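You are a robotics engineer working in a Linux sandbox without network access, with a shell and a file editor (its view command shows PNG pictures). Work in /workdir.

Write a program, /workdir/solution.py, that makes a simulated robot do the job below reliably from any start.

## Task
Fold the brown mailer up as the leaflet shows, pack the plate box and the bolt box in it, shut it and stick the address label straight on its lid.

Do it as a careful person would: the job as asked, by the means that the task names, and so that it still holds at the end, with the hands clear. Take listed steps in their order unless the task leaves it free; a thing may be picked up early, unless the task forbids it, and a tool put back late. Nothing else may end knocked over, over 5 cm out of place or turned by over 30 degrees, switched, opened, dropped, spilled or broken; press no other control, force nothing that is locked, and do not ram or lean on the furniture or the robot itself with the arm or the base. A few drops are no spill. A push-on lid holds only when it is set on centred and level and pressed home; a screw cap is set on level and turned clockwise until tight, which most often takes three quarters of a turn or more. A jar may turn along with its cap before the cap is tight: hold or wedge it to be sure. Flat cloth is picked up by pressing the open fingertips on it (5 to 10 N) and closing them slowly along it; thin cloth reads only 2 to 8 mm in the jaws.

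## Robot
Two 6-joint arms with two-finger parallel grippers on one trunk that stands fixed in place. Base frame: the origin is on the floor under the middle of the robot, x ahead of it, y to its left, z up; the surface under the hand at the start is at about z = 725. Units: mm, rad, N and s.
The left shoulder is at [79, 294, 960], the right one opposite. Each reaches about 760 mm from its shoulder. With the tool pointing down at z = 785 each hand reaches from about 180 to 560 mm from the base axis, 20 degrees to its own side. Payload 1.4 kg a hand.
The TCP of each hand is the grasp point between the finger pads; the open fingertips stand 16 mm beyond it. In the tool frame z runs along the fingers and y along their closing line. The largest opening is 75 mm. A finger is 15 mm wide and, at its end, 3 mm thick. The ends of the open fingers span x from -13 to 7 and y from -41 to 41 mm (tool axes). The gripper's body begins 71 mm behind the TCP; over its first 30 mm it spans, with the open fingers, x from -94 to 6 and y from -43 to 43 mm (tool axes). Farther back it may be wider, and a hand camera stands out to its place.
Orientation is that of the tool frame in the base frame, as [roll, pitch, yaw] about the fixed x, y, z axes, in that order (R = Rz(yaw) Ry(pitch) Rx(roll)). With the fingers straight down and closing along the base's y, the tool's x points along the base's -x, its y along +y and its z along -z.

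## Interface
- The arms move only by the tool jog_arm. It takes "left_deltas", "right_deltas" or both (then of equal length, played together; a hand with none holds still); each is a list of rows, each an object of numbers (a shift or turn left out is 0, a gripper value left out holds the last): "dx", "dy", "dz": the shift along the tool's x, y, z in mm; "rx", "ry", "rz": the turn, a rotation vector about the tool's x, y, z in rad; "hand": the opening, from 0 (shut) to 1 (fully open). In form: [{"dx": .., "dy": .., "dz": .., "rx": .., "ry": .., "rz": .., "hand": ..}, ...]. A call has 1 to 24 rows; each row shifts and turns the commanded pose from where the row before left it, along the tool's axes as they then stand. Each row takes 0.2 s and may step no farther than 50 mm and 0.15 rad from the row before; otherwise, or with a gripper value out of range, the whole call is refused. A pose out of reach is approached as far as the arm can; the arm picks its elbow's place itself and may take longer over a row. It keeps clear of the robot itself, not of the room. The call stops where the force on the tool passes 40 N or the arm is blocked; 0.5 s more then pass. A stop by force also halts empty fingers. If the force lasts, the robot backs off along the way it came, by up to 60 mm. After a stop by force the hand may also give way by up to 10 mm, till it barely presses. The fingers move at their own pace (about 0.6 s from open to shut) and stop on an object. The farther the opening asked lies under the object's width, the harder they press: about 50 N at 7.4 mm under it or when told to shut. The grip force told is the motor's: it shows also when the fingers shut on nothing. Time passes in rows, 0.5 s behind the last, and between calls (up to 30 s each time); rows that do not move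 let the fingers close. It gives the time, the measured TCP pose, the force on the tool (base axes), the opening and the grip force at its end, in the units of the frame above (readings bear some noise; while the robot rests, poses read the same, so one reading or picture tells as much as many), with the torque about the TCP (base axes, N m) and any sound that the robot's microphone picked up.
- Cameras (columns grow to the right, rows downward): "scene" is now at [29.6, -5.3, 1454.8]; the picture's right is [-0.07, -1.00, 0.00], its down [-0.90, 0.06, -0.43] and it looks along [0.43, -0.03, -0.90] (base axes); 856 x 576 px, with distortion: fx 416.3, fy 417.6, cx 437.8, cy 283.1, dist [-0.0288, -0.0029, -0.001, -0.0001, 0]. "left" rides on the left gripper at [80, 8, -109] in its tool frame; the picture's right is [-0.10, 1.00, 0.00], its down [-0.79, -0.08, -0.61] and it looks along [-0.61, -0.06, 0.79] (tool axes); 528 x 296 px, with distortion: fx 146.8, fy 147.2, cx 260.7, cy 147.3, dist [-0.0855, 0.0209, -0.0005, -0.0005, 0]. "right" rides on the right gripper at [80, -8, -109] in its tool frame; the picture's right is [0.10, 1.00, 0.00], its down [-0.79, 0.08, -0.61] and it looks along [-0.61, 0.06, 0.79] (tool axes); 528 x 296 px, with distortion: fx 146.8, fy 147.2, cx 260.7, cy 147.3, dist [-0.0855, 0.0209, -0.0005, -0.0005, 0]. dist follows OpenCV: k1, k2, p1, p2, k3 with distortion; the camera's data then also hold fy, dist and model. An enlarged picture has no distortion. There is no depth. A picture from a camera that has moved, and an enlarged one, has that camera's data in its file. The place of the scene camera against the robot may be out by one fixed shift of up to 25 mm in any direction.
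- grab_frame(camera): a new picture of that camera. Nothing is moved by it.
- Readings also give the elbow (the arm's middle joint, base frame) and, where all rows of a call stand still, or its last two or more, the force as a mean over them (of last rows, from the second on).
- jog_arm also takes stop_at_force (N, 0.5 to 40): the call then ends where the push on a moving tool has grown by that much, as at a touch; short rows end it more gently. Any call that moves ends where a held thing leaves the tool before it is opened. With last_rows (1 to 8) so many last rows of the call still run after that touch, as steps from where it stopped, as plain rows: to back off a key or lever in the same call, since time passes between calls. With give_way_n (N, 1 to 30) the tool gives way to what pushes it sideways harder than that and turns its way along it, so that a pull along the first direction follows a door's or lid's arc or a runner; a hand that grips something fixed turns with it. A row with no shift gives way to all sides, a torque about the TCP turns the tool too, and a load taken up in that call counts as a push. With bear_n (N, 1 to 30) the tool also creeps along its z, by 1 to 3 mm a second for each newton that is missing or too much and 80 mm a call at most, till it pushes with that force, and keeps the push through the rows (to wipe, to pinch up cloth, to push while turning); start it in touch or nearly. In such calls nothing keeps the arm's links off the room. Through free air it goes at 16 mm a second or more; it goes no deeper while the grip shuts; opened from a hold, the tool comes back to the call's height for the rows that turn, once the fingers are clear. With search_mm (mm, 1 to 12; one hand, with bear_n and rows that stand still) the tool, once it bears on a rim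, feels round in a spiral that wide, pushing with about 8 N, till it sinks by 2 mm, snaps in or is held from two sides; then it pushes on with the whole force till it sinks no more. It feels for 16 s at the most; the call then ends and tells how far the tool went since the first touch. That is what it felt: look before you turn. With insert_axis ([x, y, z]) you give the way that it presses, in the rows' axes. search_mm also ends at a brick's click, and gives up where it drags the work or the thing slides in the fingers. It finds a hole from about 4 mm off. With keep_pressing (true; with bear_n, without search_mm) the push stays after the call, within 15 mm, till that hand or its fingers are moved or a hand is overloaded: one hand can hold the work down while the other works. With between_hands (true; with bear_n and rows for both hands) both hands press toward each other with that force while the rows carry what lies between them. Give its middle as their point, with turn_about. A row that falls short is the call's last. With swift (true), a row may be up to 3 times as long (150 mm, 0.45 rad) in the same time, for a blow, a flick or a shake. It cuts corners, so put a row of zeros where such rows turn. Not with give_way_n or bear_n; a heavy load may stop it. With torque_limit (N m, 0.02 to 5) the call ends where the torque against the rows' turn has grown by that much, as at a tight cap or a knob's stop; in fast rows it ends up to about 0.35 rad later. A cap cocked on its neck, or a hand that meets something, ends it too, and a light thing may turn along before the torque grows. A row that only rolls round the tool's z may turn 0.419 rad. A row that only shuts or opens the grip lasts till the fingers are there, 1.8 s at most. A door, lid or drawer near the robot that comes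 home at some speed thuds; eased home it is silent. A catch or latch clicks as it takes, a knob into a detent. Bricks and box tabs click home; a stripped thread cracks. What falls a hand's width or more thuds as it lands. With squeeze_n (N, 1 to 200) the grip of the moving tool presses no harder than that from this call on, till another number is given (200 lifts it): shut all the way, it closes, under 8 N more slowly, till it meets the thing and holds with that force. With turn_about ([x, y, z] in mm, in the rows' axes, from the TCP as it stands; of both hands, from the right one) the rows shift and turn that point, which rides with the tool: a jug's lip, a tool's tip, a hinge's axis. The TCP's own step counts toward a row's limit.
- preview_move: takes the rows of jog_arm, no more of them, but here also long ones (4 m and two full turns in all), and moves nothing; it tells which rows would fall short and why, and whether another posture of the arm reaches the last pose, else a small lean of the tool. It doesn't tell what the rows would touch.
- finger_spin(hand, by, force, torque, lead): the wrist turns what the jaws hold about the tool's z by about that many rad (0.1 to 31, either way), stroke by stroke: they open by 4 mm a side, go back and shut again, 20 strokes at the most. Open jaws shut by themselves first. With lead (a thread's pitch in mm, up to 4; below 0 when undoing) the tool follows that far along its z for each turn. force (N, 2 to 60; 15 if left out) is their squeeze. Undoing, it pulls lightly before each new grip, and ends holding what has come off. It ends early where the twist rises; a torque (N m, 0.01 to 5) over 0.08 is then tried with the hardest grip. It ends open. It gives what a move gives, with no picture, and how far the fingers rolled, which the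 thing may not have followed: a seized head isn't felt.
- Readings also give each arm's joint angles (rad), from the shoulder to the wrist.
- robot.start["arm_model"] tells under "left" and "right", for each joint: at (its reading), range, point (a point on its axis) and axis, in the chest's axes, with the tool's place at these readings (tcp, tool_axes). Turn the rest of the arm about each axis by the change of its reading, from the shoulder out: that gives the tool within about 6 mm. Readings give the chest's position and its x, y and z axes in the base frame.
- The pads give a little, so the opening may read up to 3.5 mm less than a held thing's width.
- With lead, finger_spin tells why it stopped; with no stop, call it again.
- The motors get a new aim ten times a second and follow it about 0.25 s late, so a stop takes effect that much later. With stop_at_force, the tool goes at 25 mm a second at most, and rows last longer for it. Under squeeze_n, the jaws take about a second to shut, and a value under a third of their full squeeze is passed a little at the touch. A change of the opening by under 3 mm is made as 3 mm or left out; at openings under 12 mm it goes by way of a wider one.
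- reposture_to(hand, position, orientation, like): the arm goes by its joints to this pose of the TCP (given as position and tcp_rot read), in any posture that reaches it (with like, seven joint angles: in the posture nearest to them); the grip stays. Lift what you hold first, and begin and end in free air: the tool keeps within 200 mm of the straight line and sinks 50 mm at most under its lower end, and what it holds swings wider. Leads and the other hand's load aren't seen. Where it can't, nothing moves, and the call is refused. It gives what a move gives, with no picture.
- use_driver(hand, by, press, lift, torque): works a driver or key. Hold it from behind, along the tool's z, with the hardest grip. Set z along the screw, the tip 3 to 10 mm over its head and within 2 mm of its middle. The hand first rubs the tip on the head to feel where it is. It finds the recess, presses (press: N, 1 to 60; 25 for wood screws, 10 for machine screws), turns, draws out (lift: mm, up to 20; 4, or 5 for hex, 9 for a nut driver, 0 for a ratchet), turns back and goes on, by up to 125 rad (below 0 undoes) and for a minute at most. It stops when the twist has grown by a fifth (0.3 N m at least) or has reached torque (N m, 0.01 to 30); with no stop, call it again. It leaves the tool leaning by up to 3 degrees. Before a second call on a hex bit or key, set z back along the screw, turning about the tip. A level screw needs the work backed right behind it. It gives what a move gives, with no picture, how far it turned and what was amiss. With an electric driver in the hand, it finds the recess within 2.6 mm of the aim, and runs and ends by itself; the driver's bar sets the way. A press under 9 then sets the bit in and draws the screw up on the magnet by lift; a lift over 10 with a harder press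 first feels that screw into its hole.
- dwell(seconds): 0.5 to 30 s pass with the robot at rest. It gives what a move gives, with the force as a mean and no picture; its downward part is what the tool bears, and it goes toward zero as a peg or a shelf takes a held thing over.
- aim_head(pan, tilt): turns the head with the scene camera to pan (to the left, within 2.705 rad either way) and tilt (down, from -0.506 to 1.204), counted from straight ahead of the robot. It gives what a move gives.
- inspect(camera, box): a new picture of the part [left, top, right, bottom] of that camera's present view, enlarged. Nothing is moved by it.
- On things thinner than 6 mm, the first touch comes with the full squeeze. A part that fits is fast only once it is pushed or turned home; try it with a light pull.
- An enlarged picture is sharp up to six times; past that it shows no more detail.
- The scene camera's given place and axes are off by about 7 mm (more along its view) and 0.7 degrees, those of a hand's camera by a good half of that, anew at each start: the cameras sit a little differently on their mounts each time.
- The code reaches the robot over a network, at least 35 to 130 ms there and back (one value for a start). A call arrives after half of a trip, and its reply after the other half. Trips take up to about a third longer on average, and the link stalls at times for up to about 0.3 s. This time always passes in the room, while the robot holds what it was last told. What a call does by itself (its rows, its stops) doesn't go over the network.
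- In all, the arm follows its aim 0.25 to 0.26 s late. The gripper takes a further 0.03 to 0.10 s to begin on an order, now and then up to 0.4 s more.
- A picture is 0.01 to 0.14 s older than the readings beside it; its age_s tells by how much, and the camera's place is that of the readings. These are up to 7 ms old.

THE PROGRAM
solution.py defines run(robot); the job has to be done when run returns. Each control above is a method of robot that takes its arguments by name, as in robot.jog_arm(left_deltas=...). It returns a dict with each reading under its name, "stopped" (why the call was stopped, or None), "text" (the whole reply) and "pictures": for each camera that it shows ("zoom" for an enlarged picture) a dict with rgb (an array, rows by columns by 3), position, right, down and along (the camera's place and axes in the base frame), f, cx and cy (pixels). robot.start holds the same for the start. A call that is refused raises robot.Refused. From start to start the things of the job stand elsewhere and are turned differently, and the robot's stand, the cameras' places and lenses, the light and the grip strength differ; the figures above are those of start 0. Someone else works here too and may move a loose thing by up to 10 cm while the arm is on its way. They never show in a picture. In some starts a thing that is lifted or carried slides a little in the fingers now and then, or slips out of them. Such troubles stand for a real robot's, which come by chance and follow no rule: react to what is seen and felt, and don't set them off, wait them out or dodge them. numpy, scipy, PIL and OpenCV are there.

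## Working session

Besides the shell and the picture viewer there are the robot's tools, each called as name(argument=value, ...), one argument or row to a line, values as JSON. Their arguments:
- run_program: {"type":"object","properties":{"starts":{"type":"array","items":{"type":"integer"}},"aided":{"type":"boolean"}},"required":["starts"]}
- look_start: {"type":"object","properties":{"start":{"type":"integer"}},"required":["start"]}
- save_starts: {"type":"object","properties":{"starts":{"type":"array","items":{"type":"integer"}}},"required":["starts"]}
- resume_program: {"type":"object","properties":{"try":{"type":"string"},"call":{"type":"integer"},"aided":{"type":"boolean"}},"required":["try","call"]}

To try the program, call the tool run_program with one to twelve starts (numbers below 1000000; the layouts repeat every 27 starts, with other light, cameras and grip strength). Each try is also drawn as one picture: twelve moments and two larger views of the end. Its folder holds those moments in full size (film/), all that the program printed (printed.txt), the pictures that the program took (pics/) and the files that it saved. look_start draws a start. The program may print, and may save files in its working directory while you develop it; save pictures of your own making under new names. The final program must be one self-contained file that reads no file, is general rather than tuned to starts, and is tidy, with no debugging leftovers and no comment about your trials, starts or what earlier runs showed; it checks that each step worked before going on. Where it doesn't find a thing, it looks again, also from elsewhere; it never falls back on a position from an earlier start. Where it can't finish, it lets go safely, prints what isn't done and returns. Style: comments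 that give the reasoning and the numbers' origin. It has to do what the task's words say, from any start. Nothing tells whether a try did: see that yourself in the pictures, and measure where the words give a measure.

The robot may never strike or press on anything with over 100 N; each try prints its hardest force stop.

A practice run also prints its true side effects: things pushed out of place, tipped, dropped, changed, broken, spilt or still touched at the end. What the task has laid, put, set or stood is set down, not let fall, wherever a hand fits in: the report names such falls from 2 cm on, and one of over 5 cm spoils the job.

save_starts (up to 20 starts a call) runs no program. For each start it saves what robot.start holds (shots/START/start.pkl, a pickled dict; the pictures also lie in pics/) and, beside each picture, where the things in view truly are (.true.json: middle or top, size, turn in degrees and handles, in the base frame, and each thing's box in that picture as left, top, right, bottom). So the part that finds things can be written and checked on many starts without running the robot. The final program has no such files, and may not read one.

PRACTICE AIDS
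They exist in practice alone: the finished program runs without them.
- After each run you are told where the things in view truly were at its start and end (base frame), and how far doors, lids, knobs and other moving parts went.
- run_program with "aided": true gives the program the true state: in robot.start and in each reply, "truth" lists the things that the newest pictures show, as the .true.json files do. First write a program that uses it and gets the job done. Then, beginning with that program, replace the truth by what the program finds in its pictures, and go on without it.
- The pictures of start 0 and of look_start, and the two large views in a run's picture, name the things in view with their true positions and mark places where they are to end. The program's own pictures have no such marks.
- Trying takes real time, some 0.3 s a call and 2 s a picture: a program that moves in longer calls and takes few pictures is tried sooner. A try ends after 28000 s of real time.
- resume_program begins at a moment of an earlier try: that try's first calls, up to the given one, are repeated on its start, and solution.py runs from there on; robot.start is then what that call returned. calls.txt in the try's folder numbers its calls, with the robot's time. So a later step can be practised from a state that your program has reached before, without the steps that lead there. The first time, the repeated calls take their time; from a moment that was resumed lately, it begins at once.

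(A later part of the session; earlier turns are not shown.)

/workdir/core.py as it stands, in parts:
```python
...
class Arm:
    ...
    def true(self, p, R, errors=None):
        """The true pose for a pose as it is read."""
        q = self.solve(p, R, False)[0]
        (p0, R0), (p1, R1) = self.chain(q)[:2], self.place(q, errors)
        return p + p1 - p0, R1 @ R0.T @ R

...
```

resume_program(
  try="100_start10",
  call=600,
  aided=true,
)

```text
start 10: the program ran to its end; ended at 1384 s after 105 calls; force stops 0; side effects: none; picture: runs/101_start10/film.png
truly, at the start (base frame, mm): brown mailer middle [394.0, 21.0, 726.0], turned -90.0 degrees; plate box middle [336.0, 366.0, 735.0], turned -179.0 degrees; brown mailer inside top [398.0, 21.0, 728.0], turned -90.0 degrees; bolt box middle [536.0, 351.0, 734.0], turned 176.0 degrees; address label middle [570.0, -256.0, 800.0], turned -124.0 degrees; brown mailer left inner wall middle [394.0, 230.0, 726.0], turned to 0.0 degrees (shut 90.0, open 0.0); brown mailer left wall top middle [394.0, 196.0, 726.0], turned to 0.0 degrees (shut 90.0, open 0.0); brown mailer left outer wall middle [394.0, 161.0, 726.0], turned to 0.0 degrees (shut 90.0, open 0.0); brown mailer right front ear middle [302.0, -111.0, 726.0], turned to -0.0 degrees (shut 90.0, open 0.0); brown mailer front wall middle [301.0, 21.0, 726.0], turned to 0.0 degrees (shut 90.0, open 0.0); brown mailer left front ear middle [302.0, 153.0, 726.0], turned to -0.0 degrees (shut 90.0, open 0.0); brown mailer left back ear middle [486.0, 153.0, 726.0], turned to 0.0 degrees (shut 90.0, open 0.0); brown mailer right outer wall middle [394.0, -119.0, 726.0], turned to 0.0 degrees (shut 90.0, open 0.0); brown mailer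 right wall top middle [393.0, -154.0, 726.0], turned to 0.0 degrees (shut 90.0, open 0.0); brown mailer right inner wall middle [393.0, -188.0, 726.0], turned to 0.0 degrees (shut 90.0, open 0.0); brown mailer right back ear middle [485.0, -112.0, 726.0], turned to 0.0 degrees (shut 90.0, open 0.0)
truly, at the end (base frame, mm): address label middle [570.0, -256.0, 800.0], turned -124.0 degrees; brown mailer lid middle [414.0, -15.0, 787.0], turned to 91.0 degrees (shut 90.0, open 0.0); brown mailer front wall middle [353.0, -28.0, 758.0], turned to 89.3 degrees (shut 90.0, open 0.0); brown mailer right wall top middle [436.0, -118.0, 790.0], turned to 87.1 degrees (shut 90.0, open 0.0); brown mailer left wall top middle [392.0, 88.0, 790.0], turned to 86.7 degrees (shut 90.0, open 0.0); brown mailer back wall middle [473.0, -2.0, 758.0], turned to 91.2 degrees (shut 90.0, open 0.0); brown mailer right lid wing middle [435.0, -110.0, 764.0], turned to 89.1 degrees (shut 90.0, open 0.0); brown mailer left lid wing middle [394.0, 80.0, 764.0], turned to 89.1 degrees (shut 90.0, open 0.0); brown mailer right front ear middle [402.0, -125.0, 757.0], turned to 89.5 degrees (shut 90.0, open 0.0); brown mailer right inner wall middle [435.0, -114.0, 759.0], turned to 92.3 degrees (shut 90.0, open 0.0); brown mailer left inner wall middle [393.0, 84.0, 759.0], turned to 92.6 degrees (shut 90.0, open 0.0); brown mailer right outer wall middle [437.0, -121.0, 758.0], turned to 89.6 degrees (shut 90.0, open 0.0); brown mailer left outer wall middle [391.0, 91.0, 758.0], turned to 89.6 degrees (shut 90.0, open 0.0); label feeder middle [608.0, -281.0, 762.0], turned -124.0 degrees
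truly, parts that move: brown mailer left inner wall turns from 90 (shut) to 0 (open) degrees: 0 at the start, 0 to 92.6 on the way, 92.6 at the end; brown mailer left wall top turns from 90 (shut) to 0 (open) degrees: 0 at the start, 0 to 86.8 on the way, 86.7 at the end; brown mailer left outer wall turns from 90 (shut) to 0 (open) degrees: 0 at the start, 0 to 89.6 on the way, 89.6 at the end; brown mailer right front ear turns from 90 (shut) to 0 (open) degrees: -0 at the start, -0 to 89.5 on the way, 89.5 at the end; brown mailer front wall turns from 90 (shut) to 0 (open) degrees: 0 at the start, 0 to 89.4 on the way, 89.3 at the end; brown mailer left front ear turns from 90 (shut) to 0 (open) degrees: -0 at the start, -0 to 89.5 on the way, 89.5 at the end; brown mailer left back ear turns from 90 (shut) to 0 (open) degrees: 0 at the start, 0 to 0 on the way, 0 at the end; brown mailer right outer wall turns from 90 (shut) to 0 (open) degrees: 0 at the start, 0 to 89.6 on the way, 89.6 at the end
```

```bash
cd /workdir && W=170 ./L 44
```

```text
/workdir/runs/101_start10/
-30 10 0 0 91.2/91.3/91.0 91.1/91.3/91.1 91.1/91.3/91.1 91.1/91.3/91.1 91.1/91.3/91.1
-30 10 0 0 91.2/91.3/91.1 91.1/91.3/91.1 91.1/91.3/91.1 91.1/91.3/91.1 91.1/91.3/91.1
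-30 10 4 0 91.2/91.3/91.1 91.1/91.3/91.1 91.1/91.3/91.1 91.1/91.3/91.1 91.1/91.3/91.1
-30 10 0 3 91.2/91.3/91.0 90.3/91.1/91.0 90.3/91.1/91.0 90.3/91.1/91.0 90.3/91.1/91.0
-30 10 0 -3 91.1/91.1/91.1 91.0/91.1/91.1 91.0/91.1/91.1 91.0/91.1/91.1 91.0/91.1/91.1
-30 10 0 5 91.5/90.6/90.7 80.0/97.8/90.8 80.0/97.8/90.8 80.0/97.8/90.8 80.0/97.8/90.8
-30 10 0 -5 91.0/91.7/91.2 90.9/91.7/91.2 90.9/91.7/91.2 90.9/91.7/91.2 90.9/91.7/91.2
-30 10 0 0 91.0/91.7/91.2 91.0/91.7/91.2 91.0/91.7/91.2 91.0/91.7/91.2 91.0/91.7/91.2
-30 10 20 0 91.1/91.7/91.2 91.0/91.7/91.2 91.0/91.7/91.2 91.0/91.7/91.2 91.0/91.7/91.2
```

```bash
cd /workdir
cat src/d_see.py; cat maps.py | head -30
```

```text
# ---------------------------------------------------------------- pictures

class View:
    """A picture with its camera. `balls` are the parts of the robot that may hide things in it."""

    def __init__(self, picture, balls, error=(np.eye(3), np.zeros(3))):
        rgb = cv2.GaussianBlur(picture["rgb"].astype(np.float32), (0, 0), 0.7)
        total = rgb.sum(-1) + 30
        # Card differs from table and robot by its warm hue, in shadows too; its faces differ by light.
        self.rgb, self.warm, self.light = rgb, (rgb[..., 0] - rgb[..., 2]) / total, np.log(total)
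        self.size = vec(rgb.shape[1], rgb.shape[0])
        u, _, v = np.linalg.svd(np.column_stack([picture[k] for k in ("right", "down", "along")]))
        self.told = np.array(picture["position"], float), u @ v
        self.eye, self.R, self.balls = error[0] @ self.told[0] + error[1], error[0] @ self.told[1], balls
        self.focal, self.centre = vec(picture["f"], picture.get("fy", picture["f"])), vec(picture["cx"], picture["cy"])
        self.dist = np.array(picture.get("dist", np.zeros(5)), float)

    def project(self, points):
        p = (points - self.eye) @ self.R
        x, y = np.moveaxis(p[..., :2] / np.maximum(p[..., 2:], 1e-3), -1, 0)
        k1, k2, p1, p2, k3 = self.dist
        r2 = x * x + y * y
        g = 1 + np.minimum(r2, 6) * (k1 + np.minimum(r2, 6) * k2)
        bent = np.stack([x * g + 2 * p1 * x * y + p2 * (r2 + 2 * x * x), y * g + p1 * (r2 + 2 * y * y) + 2 * p2 * x * y], -1)
        return np.clip(self.centre + self.focal * bent, -9999, 9999)

    def rays(self, pixels):
        seen = (np.asarray(pixels, float).reshape(-1, 1, 2) - self.centre) / self.focal
        flat = cv2.undistortPointsIter(seen, np.eye(3), self.dist, None, None, (3, 30, 1e-6)).reshape(-1, 2)
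        return unit(np.c_[flat, np.ones(len(flat))] @ self.R.T)

    def on_level(self, pixels, z):
        rays = self.rays(pixels)
        return self.eye + rays * ((z - self.eye[2]) / rays[:, 2:])

    def sample(self, image, pixels):
        """The image's values at pixels of shape (rows, columns, 2)."""
        return cv2.remap(image, pixels.astype(np.float32), None, cv2.INTER_LINEAR, borderMode=cv2.BORDER_REPLICATE)

    def shows(self, points, margin=4):
        """Which points lie in the picture, with no part of the robot before them."""
        pixels, sight = self.project(points), points - self.eye
        inside = ((pixels > 4) & (pixels < self.size - 5)).all(-1) & (sight @ self.R[:, 2] > 15)
        centres, radii = self.balls[0] - self.eye, self.balls[1] + margin
        far = np.linalg.norm(centres, axis=1) > radii + 12      # the camera's own housing hides nothing
        centres, radii, length = centres[far], radii[far], np.linalg.norm(sight, axis=-1)[:, None]
        along = np.clip(sight @ centres.T / length, 0, length)
        squared = (centres ** 2).sum(1) - 2 * along * (sight @ centres.T / length) + along ** 2
        return inside & (squared > radii ** 2).all(1)

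    def move(self, shift, rotation):
        self.eye, self.R = self.eye + shift, turn(rotation) @ self.R

    def error(self):
        """The rigid motion from where the camera was said to be to where it is now taken to be."""
        Q = self.R @ self.told[1].T
        return Q, self.eye - Q @ self.told[0]

    def gradient(self, points, normals):
        """How the points' pictures move along the picture's `normals` per mm in space."""
        steps = self.project(points[:, None] + 0.1 * np.eye(3)) - self.project(points)[:, None]
        return (steps * normals[:, None]).sum(-1) / 0.1

    def profiles(self, image, pixels, normals, reach):
        """The image's slope across edges, from `reach` pixels inside to as many outside."""
        across = np.arange(-reach - 1, reach + 2)[:, None] * normals[:, None]
        along = normals[:, None, ::-1] * (1, -1)
        values = sum(self.sample(image, pixels[:, None] + across + k * along) for k in (-1.5, 0, 1.5)) / 3
        return values[:, 2:] - values[:, :-2]


def peaks(strength, reach):
    """The place (pixels from the middle) and height of the best peak in each row, near ones preferred."""
    offsets = np.arange(-reach, reach + 1)
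    top = np.zeros_like(strength)
    top[:, 1:-1] = strength[:, 1:-1] * (strength[:, 1:-1] >= np.maximum(strength[:, :-2], strength[:, 2:]))
    best = np.clip((np.minimum(top, 4) * np.exp(-0.7 * (offsets / reach) ** 2)).argmax(1), 1, 2 * reach - 1)
    a, b, c = (strength[np.arange(len(best)), best + k] for k in (-1, 0, 1))
    return offsets[best] + np.clip(0.5 * (c - a) / np.maximum(2 * b - a - c, 1e-6), -1, 1), top[np.arange(len(best)), best]


# ---------------------------------------------------------------- seeing the mailer

NAMES = list(PANELS)
CREASES = NAMES[1:]


def _outlines(pitch=5):
    """Points along every panel's outline: panel, place, outward direction; and the panels as a map."""
    rows, chart = [], np.zeros((len(NAMES), 900, 1000), np.uint8)
    for i, name in enumerate(NAMES):
        outline = np.array(PANELS[name][3], float)
        cv2.fillPoly(chart[i], [np.round((outline + (250, 135)) * 2).astype(np.int32)], 1)
        sense = np.sign(cv2.contourArea(outline.astype(np.float32), True))
        for a, b in zip(outline, np.roll(outline, -1, 0)):
            count = int(np.linalg.norm(b - a) / pitch) + 1
            out = sense * unit(b - a)[::-1] * (1, -1)
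            rows += [(i, *(a + (b - a) * (k + 0.5) / count), 0, *out, 0) for k in range(count)]
    rows = np.array(rows)
    return rows[:, 0].astype(int), rows[:, 1:4], rows[:, 4:], chart


RIM_PANEL, RIM_POINT, RIM_OUT, CHART = _outlines()
# CARRIES[i, j]: turning crease j moves panel i.
CARRIES = np.zeros((len(NAMES), len(NAMES)), bool)
for _i, _name in enumerate(NAMES[1:], 1):
    CARRIES[_i] = CARRIES[NAMES.index(PANELS[_name][0])] | (np.arange(len(NAMES)) == _i)


class Card:
    """The mailer in a given place and shape, as a camera would see it."""

    def __init__(self, frame, angles):
        poses = panel_poses(angles)
        self.frame, self.angles = frame, angles
        self.R = np.array([frame.R @ poses[name][0] for name in NAMES])
        self.t = np.array([frame(poses[name][1]) for name in NAMES])

    def cast(self, eye, rays):
        """Distances along the rays to every panel (inf for a miss), as rays by panels."""
        origin = np.einsum("pji,pj->pi", self.R, eye - self.t)
        way = np.einsum("pji,nj->npi", self.R, rays)
        distance = -origin[:, 2] / (way[..., 2] + 1e-12)
        cell = np.clip((origin[:, :2] + way[..., :2] * distance[..., None] + (250, 135)) * 2 + 0.5, 0, (999, 899)).astype(int)
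        hit = CHART[np.arange(len(NAMES)), cell[..., 1], cell[..., 0]] * (distance > 0)
        return np.where(hit, distance, np.inf)

    def rim(self, view):
        """The outline points that show as edges: their numbers, places, pixels and outward normals
        in the picture, and whether other card lies behind them."""
        R = self.R[RIM_PANEL]
        points = np.einsum("nij,nj->ni", R, RIM_POINT) + self.t[RIM_PANEL]
        out, face = np.einsum("nij,nj->ni", R, RIM_OUT), R[..., 2]
        rays = unit(points - view.eye)
        aside = unit(np.cross(rays, np.cross(face, out)) + 1e-9)
        aside *= np.sign((aside * out).sum(1, keepdims=True))
        # Of the card's two faces, the one that reaches farther out makes the outline.
        points = points + CARD / 2 * np.sign((aside * face).sum(1, keepdims=True)) * face
        length = np.linalg.norm(points - view.eye, axis=1)
        keep = np.flatnonzero(view.shows(points) & (np.abs((rays * face).sum(1)) > 0.08))
        points, aside, length, panel = points[keep], aside[keep], length[keep], RIM_PANEL[keep]
        inside = self.cast(view.eye, unit(points - 2.5 * aside - view.eye))
        inside[np.arange(len(keep)), panel] = np.inf
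        outside = self.cast(view.eye, unit(points + 3 * aside - view.eye))
        behind, depth = outside.argmin(1), outside.min(1)
        flush = (np.abs(depth - length) < 12) & (np.abs((self.R[behind, :, 2] * face[keep]).sum(1)) > 0.9)
        good = (inside.min(1) > length - 5) & (depth > length - 8) & ~flush & ((behind != panel) | np.isinf(depth))
        keep, points, aside = keep[good], points[good], aside[good]
        pixels = view.project(points)
        along = unit(view.project(points + np.cross(face, out)[keep]) - pixels + 1e-9)
        normals = along[:, ::-1] * (1, -1)
        normals *= np.sign(((view.project(points + aside) - pixels) * normals).sum(1, keepdims=True))
        return keep, points, pixels, normals, np.isfinite(depth[good])

    def edges(self, view, reach):
        """The rim, and for each of its points how edge-like the picture is along its normal (1: just so)."""
        keep, points, pixels, normals, on_card = self.rim(view)
        if not len(keep):
            return keep, points, normals, np.zeros((0, 2 * reach + 1))
        # Across a card's edge the hue falls by about 0.08 within two pixels, the light changes by 10 % or more.
        hue = -view.profiles(view.warm, pixels, normals, reach) / 0.025
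        light = np.abs(view.profiles(view.light, pixels, normals, reach)) / 0.05
        return keep, points, normals, np.where(on_card[:, None], np.minimum(light, 2 + 0.1 * light), hue)

    def motion(self, keep, points):
        """How the points move with x, y, yaw and each crease angle (mm per mm or degree)."""
        axis = np.array([self.R[i] @ vec(PANELS[n][2][1], -PANELS[n][2][0], 0) for i, n in enumerate(CREASES, 1)])
        pivot = np.array([self.R[i] @ vec(*PANELS[n][1], 0) + self.t[i] for i, n in enumerate(CREASES, 1)])
        folds = np.cross(axis, points[:, None] - pivot) * CARRIES[RIM_PANEL[keep], 1:, None]
        spin = np.cross(UP, points - self.frame.origin)[:, None]
        return np.concatenate([np.tile(np.eye(3)[:2], (len(keep), 1, 1)), np.radians(spin), np.radians(folds)], 1)


def fit_card(views, card, slack, reaches=(16, 12, 8, 5, 4, 3, 3)):
    """Fits place and shape of the card, and the cameras' poses, to the edges in the views.
    `slack` gives how uncertain each is: "place" and "camera" as (mm, degrees), creases in degrees.
    Returns the card, the share of its outline that was found, and the remaining covariance."""
    mm, deg = slack.get("place", (0, 0))
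    prior = [mm, mm, deg] + [slack.get(name, 0) for name in CREASES]
    own = len(prior)
    prior = np.array(prior + list(np.repeat(slack.get("camera", (0, 0)), 3)) * len(views), float) + 1e-4
    moved = np.zeros(len(prior))
    for reach in reaches:
        rows, errors, found = [], [], []
        for i, view in enumerate(views):
            keep, points, normals, strength = card.edges(view, reach)
            offset, height = peaks(strength, reach)
            slope = view.gradient(points, normals)
            row = np.zeros((len(keep), len(prior)))
            row[:, :own] = (card.motion(keep, points) * slope[:, None]).sum(-1)
            row[:, own + 6 * i:own + 6 * i + 6] = np.c_[-slope, np.radians(np.cross(slope, points - view.eye))]
            # The outline is known to about 1 mm, and its picture to half a pixel.
            noise = np.hypot(0.5, np.linalg.norm(slope, axis=1))
            rows.append((row / noise[:, None])[height > 1])
            errors.append((offset / noise)[height > 1])
            found.append((height > 1) & (np.abs(offset) < 1.5 * noise))
        rows, errors, step = np.vstack(rows), np.concatenate(errors), np.zeros(len(prior))
        for scale in np.linspace(max(reach / 2, 1), max(reach / 6, 0.8), 4):
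            # Neighbouring points err together, so four of them count as one.
            weight = 0.25 / (1 + ((errors - rows @ step) / scale) ** 2) ** 2
            normal = (rows.T * weight) @ rows + np.diag(prior ** -2.0)
            step = np.linalg.solve(normal, (rows.T * weight) @ errors - moved / prior ** 2)
        moved += step
        frame = Frame(card.frame.origin + vec(*step[:2], 0), card.frame.yaw + step[2])
        card = Card(frame, {n: card.angles.get(n, 0.0) + d for n, d in zip(CREASES, step[3:])})
        for view, part in zip(views, step[own:].reshape(-1, 6)):
            view.move(part[:3], np.radians(part[3:]))
    found = np.concatenate(found)
    return card, found.sum() / (len(found) + 10), np.linalg.inv(normal)


class Map:
    """A view redrawn as if from straight above, for things at height z; rows run along x, columns along y."""

    LOW, HIGH = vec(140, -700), vec(900, 800)

    def __init__(self, view, z, cell):
        self.cell, self.z = cell, z
        x, y = np.meshgrid(*[np.arange(a, b, cell) for a, b in zip(self.LOW, self.HIGH)], indexing="ij")
        self.points = np.stack([x, y, 0 * x + z], -1)
        pixels = view.project(self.points)
        self.rgb, self.warm = view.sample(view.rgb, pixels), view.sample(view.warm, pixels)
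        self.seen = view.shows(self.points.reshape(-1, 3)).reshape(x.shape)
        # Most of this part before the robot is bare table, which gives the camera's colour cast.
        self.middle = self.seen & (x > 320) & (x < 680) & (np.abs(y) < 550)


def locate_card(view, angles, z):
    """Searches the whole table for the card in the given shape, by its brown outline."""
    chart = Map(view, z + CARD, 4)
    warm = chart.warm - np.percentile(chart.warm[chart.middle], 35)
    brown = (np.clip(warm / 0.03 - 2, -1, 1) * chart.seen * (warm < 0.25)).astype(np.float32)
    best, half = (-np.inf,), 100
    for yaw in range(-180, 180, 4):
        points = Frame(vec(400, 0, z), yaw)(card_points(angles))
        shadow = view.on_level(view.project(points), z + CARD)[:, :2] - (400, 0)
        mask = np.zeros((2 * half + 1,) * 2, np.uint8)
        mask[tuple(np.clip(np.round(shadow / chart.cell).astype(int) + half, 0, 2 * half).T)] = 1
        mask = cv2.morphologyEx(mask, cv2.MORPH_CLOSE, np.ones((6, 6)))
        kernel = 2.0 * mask - cv2.dilate(mask, np.ones((13, 13)))
        score = cv2.filter2D(brown, -1, kernel.astype(np.float32), borderType=cv2.BORDER_CONSTANT) / np.abs(kernel).sum()
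        cell = np.unravel_index(score.argmax(), score.shape)
        if score[cell] > best[0]:
            best = score[cell], Frame(chart.points[cell] - CARD * UP, yaw)
    return best


class Calibration:
    """Finds the errors of both arms' readings from hand pictures of the flat blank. The blank's own place
    is part of the answer, so that hands and scene camera end up in one frame."""

    def __init__(self, rig, frame):
        self.rig, self.first, self.shots = rig, frame, []
        self.slack = np.r_[Arm.SLACK, Arm.SLACK, 15, 15, 1]
        self.found = np.zeros(len(self.slack))

    def frame(self, found=None):
        x, y, yaw = (self.found if found is None else found)[-3:]
        return Frame(self.first.origin + vec(x, y, 0), self.first.yaw + yaw)

    def errors(self, hand, found):
        return found[:-3].reshape(2, -1)[HANDS.index(hand)]

    def add_view(self, hand, view, covariance):
        """Adds a hand picture whose pose has been fitted to the blank."""
        read, eye, R = self.rig.read(hand), self.frame().local(view.eye), self.frame().R.T @ view.R
        # Play in the joints adds about half a millimetre and a fifth of a degree to the picture's own doubt.
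        white = np.linalg.inv(np.linalg.cholesky(covariance + np.diag(np.repeat((0.5, 0.2), 3) ** 2)))

        def miss(found):
            (Q, t), frame = self.rig.camera_error(hand, read, self.errors(hand, found)), self.frame(found)
            return white @ np.r_[frame(eye) - Q @ view.told[0] - t, np.degrees(rotvec(frame.R @ R @ (Q @ view.told[1]).T))]
        return self.add(miss)

    def add_touch(self, hand):
        """Adds that the hand's fingertips now stand on the blank."""
        read = self.rig.read(hand)

        def miss(found):
            p, R = self.rig.arms[hand].true(*read, self.errors(hand, found))
            return vec(((p + R @ TIP)[2] - self.first.origin[2] - CARD) / 0.5)
        return self.add(miss)

    def add(self, miss):
        """Takes in a function that gives a measurement's misses in standard deviations."""
        here = miss(self.found)
        self.shots.append((miss, np.array([miss(self.found + 0.01 * d) - here for d in np.diag(self.slack)]).T / 0.01))
        slopes = np.vstack([slope for _, slope in self.shots])
        for scale in (50, 10, 6, 6):
            misses = [miss(self.found) for miss, _ in self.shots]
            weight = np.concatenate([0 * m + 1 / (1 + m @ m / scale ** 2) for m in misses])
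            step = np.linalg.solve((slopes.T * weight) @ slopes + np.eye(len(self.slack)),
                                   (slopes.T * weight) @ np.concatenate(misses) + self.found / self.slack)
            self.found = self.found - step * self.slack
        for hand in HANDS:
            self.rig.arms[hand].errors = self.errors(hand, self.found)
        return np.array([np.linalg.norm(m) for m in misses])
from dev import *
import glob
# top views of all layouts: scene picture warped to the table plane
tiles=[]
for n in range(27):
    c=loadpic(f'shots/{n}/pics/000_scene.png')
    s=3.2
    X,Y=np.meshgrid(np.arange(900,100,-s),np.arange(700,-600,-s),indexing='ij')
    uv=project(c,np.c_[X.ravel(),Y.ravel(),np.full(X.size,727)]).astype('f4').reshape(*X.shape,2)
    im=cv2.remap(np.ascontiguousarray(c['rgb'][:,:,::-1]),uv,None,cv2.INTER_LINEAR)
    im=(255*(im/255.)**0.7).astype('uint8')
    px=lambda p:(int((700-p[1])/s),int((900-p[0])/s))
    T={t['name']:t for f in glob.glob(f'shots/{n}/pics/*.true.json') for t in json.load(open(f))['things']}
    for k,col in(('plate box',(0,255,255)),('bolt box',(255,100,0)),('address label',(0,0,255)),('brown mailer',(0,255,0))):
        if k in T:
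            t=T[k]; R=Rz(t['yaw']); P=[A(t['centre'])+R@[a*t['size'][0]/2,b*t['size'][1]/2,0] for a,b in((1,1),(1,-1),(-1,-1),(-1,1))]
            cv2.polylines(im,[A([px(p) for p in P])],True,col,1)
            if k=='brown mailer': cv2.line(im,px(t['centre']),px(A(t['centre'])+R@[0,295,0]),col,1)
    for y in(300,-300): cv2.circle(im,px([60,y]),int(490/s),(255,255,255),1)
    cv2.putText(im,str(n),(5,22),0,0.7,(0,255,255),2); tiles.append(im)
tiles.append(im*0)
cv2.imwrite('tmp/maps.jpg',np.vstack([np.hstack(tiles[i:i+4]) for i in range(0,28,4)]))
```

```bash
cd /workdir && python3 maps.py && python3 - <<'EOF'
import json,glob
for n in range(27):
    T={t['name']:t for f in glob.glob(f'shots/{n}/pics/*.true.json') for t in json.load(open(f))['things']}
    print(n, *[f"{k[:4]} {T[k]['centre'][0]:.0f},{T[k]['centre'][1]:.0f},{T[k]['yaw']:.0f}" for k in ('brown mailer','plate box','bolt box','address label','leaflet') if k in T], [k for k in T if not any(w in k for w in ('mailer','plate','bolt','label','leaflet'))] or '', sep=' | ')
EOF
```

```text
0 | brow 401,-50,-55 | plat 487,348,123 | bolt 306,234,-149 | addr 451,-441,-102 | 
1 | brow 348,35,-107 | plat 387,444,5 | bolt 600,233,-106 | addr 327,-321,-92 | 
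2 | brow 465,60,-48 | plat 396,341,65 | bolt 546,464,-98 | addr 326,-228,-117 | 
3 | brow 317,-15,141 | plat 342,360,-168 | bolt 545,196,18 | addr 314,-396,-114 | 
4 | brow 526,241,155 | plat 444,441,16 | bolt 502,601,44 | addr 359,-178,-62 | 
5 | brow 386,91,-126 | plat 368,436,-27 | bolt 517,490,1 | addr 319,-256,-105 | 
6 | brow 524,84,95 | plat 353,425,-121 | bolt 498,382,-112 | addr 314,-279,-70 | 
7 | brow 437,90,-67 | plat 495,412,-18 | bolt 454,582,-170 | addr 572,-272,-60 | 
8 | brow 397,223,-87 | plat 432,550,31 | bolt 578,480,174 | addr 471,-168,-114 | 
9 | brow 490,-145,79 | plat 397,202,1 | bolt 305,345,97 | addr 347,-464,-77 | 
10 | brow 394,21,-90 | plat 336,366,-179 | bolt 536,351,176 | addr 570,-256,-124 | 
11 | brow 406,119,-75 | plat 456,459,-160 | bolt 605,387,93 | addr 534,-109,-114 | 
12 | brow 488,-43,-42 | plat 376,388,-52 | bolt 512,345,141 | addr 499,-284,-104 | 
13 | brow 486,255,-89 | plat 299,599,-98 | bolt 518,574,122 | addr 423,-187,-53 | 
14 | brow 375,160,-98 | plat 307,452,3 | bolt 545,425,74 | addr 398,-221,-76 | 
15 | brow 361,179,-109 | plat 375,468,-21 | bolt 302,581,-176 | addr 501,-199,-60 | 
16 | brow 406,136,-72 | plat 373,502,87 | bolt 476,530,159 | addr 416,-249,-66 | 
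17 | brow 379,53,-71 | plat 469,461,-67 | bolt 589,329,-70 | addr 538,-384,-126 | 
18 | brow 388,95,144 | plat 356,351,85 | bolt 592,409,-127 | addr 342,-288,-113 | 
19 | brow 404,-72,-84 | plat 614,245,79 | bolt 399,259,28 | addr 604,-408,-93 | 
20 | brow 346,-32,-90 | plat 402,413,27 | bolt 605,191,32 | addr 278,-415,-101 | 
21 | brow 487,141,-35 | plat 323,417,173 | bolt 526,478,-39 | addr 489,-246,-127 | 
22 | brow 382,-15,-69 | plat 450,444,128 | bolt 610,383,145 | addr 369,-329,-83 | 
23 | brow 436,125,59 | plat 389,431,-11 | bolt 635,449,-24 | addr 545,-276,-126 | 
24 | brow 474,97,-69 | plat 411,535,168 | bolt 541,372,-50 | addr 538,-265,-59 | 
25 | brow 445,136,-92 | plat 441,571,-131 | bolt 590,327,-3 | addr 565,-279,-70 | 
26 | brow 352,109,-55 | plat 269,583,71 | bolt 511,440,-35 | addr 458,-201,-88 | 
```

View /workdir/tmp/maps.jpg

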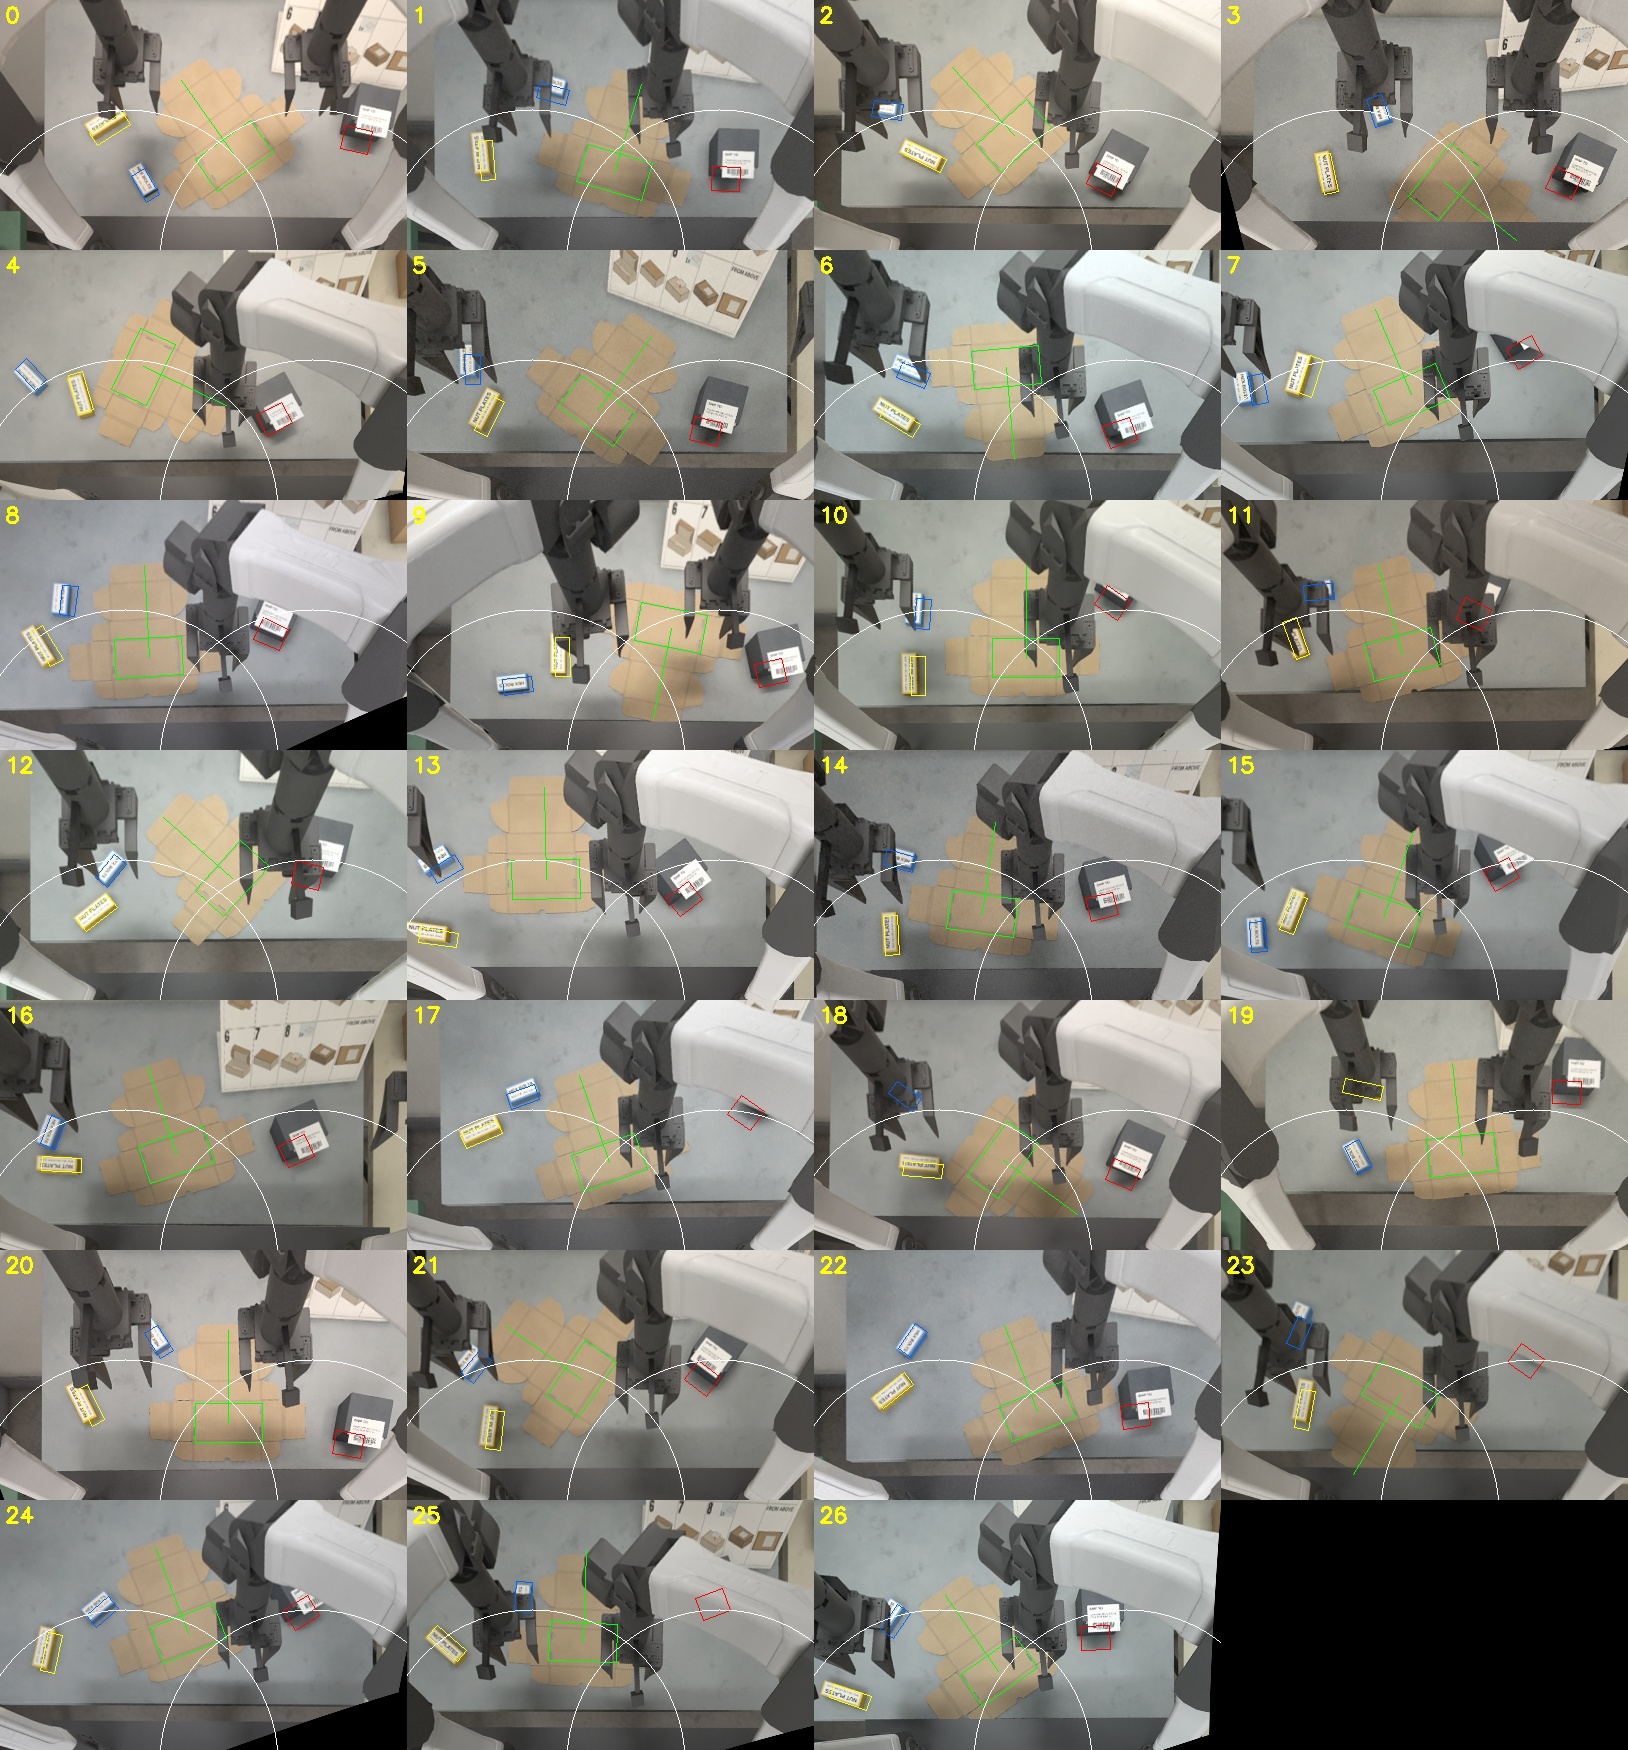

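```bash
cd /workdir && for r in 047 048 057 070 071 083 084 085 086 087 088 089; do echo "## $r"; awk '/^def run\(robot\)/{buf=""} {buf=buf"\n"$0} END{print buf}' runs/${r}_start10/solution.py | grep -v '^$' | grep -v '^def run' | cut -c1-230; done
```

```text
## 047
    job = begin(robot); true_things(job); rig = job.rig
    for h in HANDS: job.travel(h, job.home(h))
    job.find_blank()
    if not Job.dry: job.calibrate()
    job.look(); mark(job, 'calibrated'); VERB[0] = 1
    squeeze(job)
    job.travel('left', job.home('left')); job.look(front=20)
## 048
    job = begin(robot, '/workdir/runs/047_start10/calibrated.pkl'); rig = job.rig
    h, s = 'left', -1
    shift(job, h, (-30, 0), Frame(vec(418, 20, 725), -90)); job.travel(h, job.home(h)); job.look(place=(12, 4)); mark(job, 'placed'); VERB[0] = 1
    hinge, side = crease('front', {}, x=s * 45), vec(-s, 0, 0)
    job.pry(h, hinge, side, 35, 46)
    job.angles['front'] = 25
    job.pinch(h, hinge, 25, 57, side, 40)
    grip = lambda a, f=3: Aim(hinge.at(a, 32), hinge.astride(a, side, 45), 0, -f * UP, at=TIP + vec(6, 0, 0))
    job.play(h, [grip(a) for a in (60, 70, 80, 90)], swing=0.08); job.trace('turn', h)
    job.mailer = Frame(vec(372, 20, 725), -90)
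    for arc in ((90, 100, 110, 120), (130, 140)):
        job.play(h, [grip(a) for a in arc], swing=0.08, step=12); job.trace('turn', h)
    rig.wait(5)
    job.play(h, [grip(a, 0) for a in range(130, 79, -10)], swing=0.08); job.trace('back', h)
    mark(job, 'front')
## 057
    job = begin(robot, '/workdir/runs/048_start10/placed.pkl'); rig = job.rig; VERB[0] = 0; TRACE[0] = 0
    def home():
        for h in HANDS: job.travel(h, job.home(h))
    TRACE[0] = 1
    for h in HANDS:
        job.start_side(h); job.travel(h, job.home(h))
    TRACE[0] = 0
    job.look(**{f'{h}_{w}': 10 for h in HANDS for w in ('top', 'inner')})
    mark(job, 'pried')
    job.fold_front('left'); home(); job.look(front=8)
    mark(job, 'front')
    job.slide('right', Frame(vec(379, 21, 725), -90)); home(); job.look(place=(10, 3))
    job.fold_back('left'); home(); job.look(back=8, lid=4, left_wing=15)
    mark(job, 'back')
    for hand in HANDS:
        job.fold_ears(hand)
        home()
        job.look(front=8, back=8, lid=4, **{f'{hand}_{w}_ear': 15 for w in ('front', 'back')})
    mark(job, 'ears')
    TRACE[0] = 1
    job.roll_side('left')
    home()
    job.look(front=8, back=8, lid=4)
    mark(job, 'left')
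## 070
    job = begin(robot, '/workdir/runs/057_start10/pried.pkl'); rig = job.rig; TRACE[0] = 0
    ears = lambda w: {f'{h}_{w}_ear': 15 for h in HANDS}
    job.fold_front('left'); home(job); job.look(front=8, **ears('front'))
    mark(job, 'front')
    job.slide('right', Frame(vec(379, 21, 725), -90)); home(job); job.look(place=(10, 3))
    mark(job, 'slid')
    TRACE[0] = 1
    job.fold_back('left'); home(job); job.look(back=8, lid=8, left_wing=15, front=5, **ears('back'))
    mark(job, 'back')
## 071
    job = begin(robot, '/workdir/runs/070_start10/back.pkl'); rig = job.rig; TRACE[0] = 0
    ears = lambda w: {f'{h}_{w}_ear': 15 for h in HANDS}
    job.angles.update({'left back ear': 0, 'right back ear': 0, 'right wing': 38, 'left wing': 7})
    job.slide('left', Frame(vec(385, 21, 725), -87)); home(job); job.look(place=(10, 5))
    for hand in HANDS:
        job.hold_flap(OTHER[hand])
        for wall in ('back', 'front'): job.fold_ear(hand, wall)
        job.let_go(OTHER[hand]); home(job)
        job.look(front=8, back=8, lid=4, **{f'{hand}_{w}_ear': 15 for w in ('front', 'back')})
    mark(job, 'ears')
## 083
    job = begin(robot, '/workdir/runs/080_start10/shut.pkl'); rig = job.rig; TRACE[0] = 0; DEC[0] = 1; ONLY[0] = 'right (inner|outer|wall|.* ear)'
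    job.latch_side('left')
    job.look(place=(6, 3), right_inner=8, right_top=8)
    mark(job, 'first')
    TRACE[0] = 1; VERB[0] = 2 * (not job.dry)
    job.roll_side('right')
    VERB[0] = 0
    mark(job, 'shut')
    job.latch_side('right')
    job.release('right')
    job.look(place=(6, 3))
    mark(job, 'latched')
## 084
    job = begin(robot, '/workdir/runs/083_start10/first.pkl'); rig = job.rig; TRACE[0] = 1; DEC[0] = 1; ONLY[0] = 'right (inner|outer|wall|lid)'
    job.angles['right wing'] = 30
    job.push_flap('right', 'right wing', -15, 0, ('right wing', 135, 195), 1.2, 4)
    mark(job, 'first')
    job.roll_side('right')
    mark(job, 'shut')
    job.latch_side('right')
    job.look(place=(6, 3))
    mark(job, 'latched')
## 085
    job = begin(robot, '/workdir/runs/084_start10/shut.pkl'); rig = job.rig; TRACE[0] = 0; DEC[0] = 0; ONLY[0] = 'lid|tuck|back wall|front wall'
    job.latch_side('right')
    job.look(place=(6, 3))
    mark(job, 'latched'); TRACE[0] = 1
    job.bend_tuck('left')
    job.look(lid=10, tuck=10)
    mark(job, 'bent')
    job.squeeze_tuck('left')
    job.look(lid=10, tuck=10)
    mark(job, 'squeezed')
## 086
    job = begin(robot, '/workdir/runs/085_start10/latched.pkl'); rig = job.rig; TRACE[0] = 1; DEC[0] = 0; ONLY[0] = 'lid$|back wall|front wall'; WATCH[:] = ['plate box', 'bolt box']
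    job.drag(Frame((380, 10, 725), -70))
    job.release('right')
    home(job)
    job.look(place=(10, 5))
    job.survey(['plate box', 'bolt box', 'label'])
    mark(job, 'surveyed')
    job.pack('left', 'plate box')
    mark(job, 'plate')
    job.pack('left', 'bolt box')
    home(job); job.snap('packed')
    mark(job, 'packed')
## 087
    job = begin(robot, '/workdir/runs/086_start10/packed.pkl'); rig = job.rig; TRACE[0] = 1; DEC[0] = 0; ONLY[0] = 'lid|tuck|back wall|front wall'
    del job.things['plate box'], job.things['bolt box']
    job.hold_front('right')
    job.trace('held', 'right')
    job.drag(Frame((378, -10, 725), -90))
    job.look(place=(10, 5))
    mark(job, 'square')
    job.bend_tuck('left')
    mark(job, 'bent')
    job.fold_wing('left')
    job.travel('left', job.home('left'))
    job.release('right')
    job.look(left_wing=15, tuck=15, lid=8)
    job.hold_front('left')
    job.fold_wing('right')
    job.travel('right', job.home('right'))
    job.look(right_wing=15, tuck=15, lid=8)
    mark(job, 'winged')
    job.shut_lid('right')
    home(job); job.snap('end')
    mark(job, 'shut')
## 088
    job = begin(robot, '/workdir/runs/087_start10/square.pkl'); rig = job.rig; TRACE[0] = 1; DEC[0] = 0; ONLY[0] = 'lid|tuck|back wall'
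    job.release('right')
    job.fold_wing('left')
    job.travel('left', job.home('left'))
    job.fold_wing('right')
    job.travel('right', job.home('right'))
    job.look(right_wing=15, left_wing=15, tuck=15, lid=8)
    mark(job, 'winged')
    job.hold_front('right')
    job.bend_tuck('left')
    mark(job, 'bent')
    job.shut_lid('left')
    home(job); job.snap('end')
    mark(job, 'shut')
## 089
    job = begin(robot, '/workdir/runs/088_start10/bent.pkl'); rig = job.rig; TRACE[0] = 1; DEC[0] = 0; ONLY[0] = 'lid|tuck|back wall|front wall'
    job.shut_lid('left')
    home(job); job.snap('end')
    mark(job, 'shut')
```

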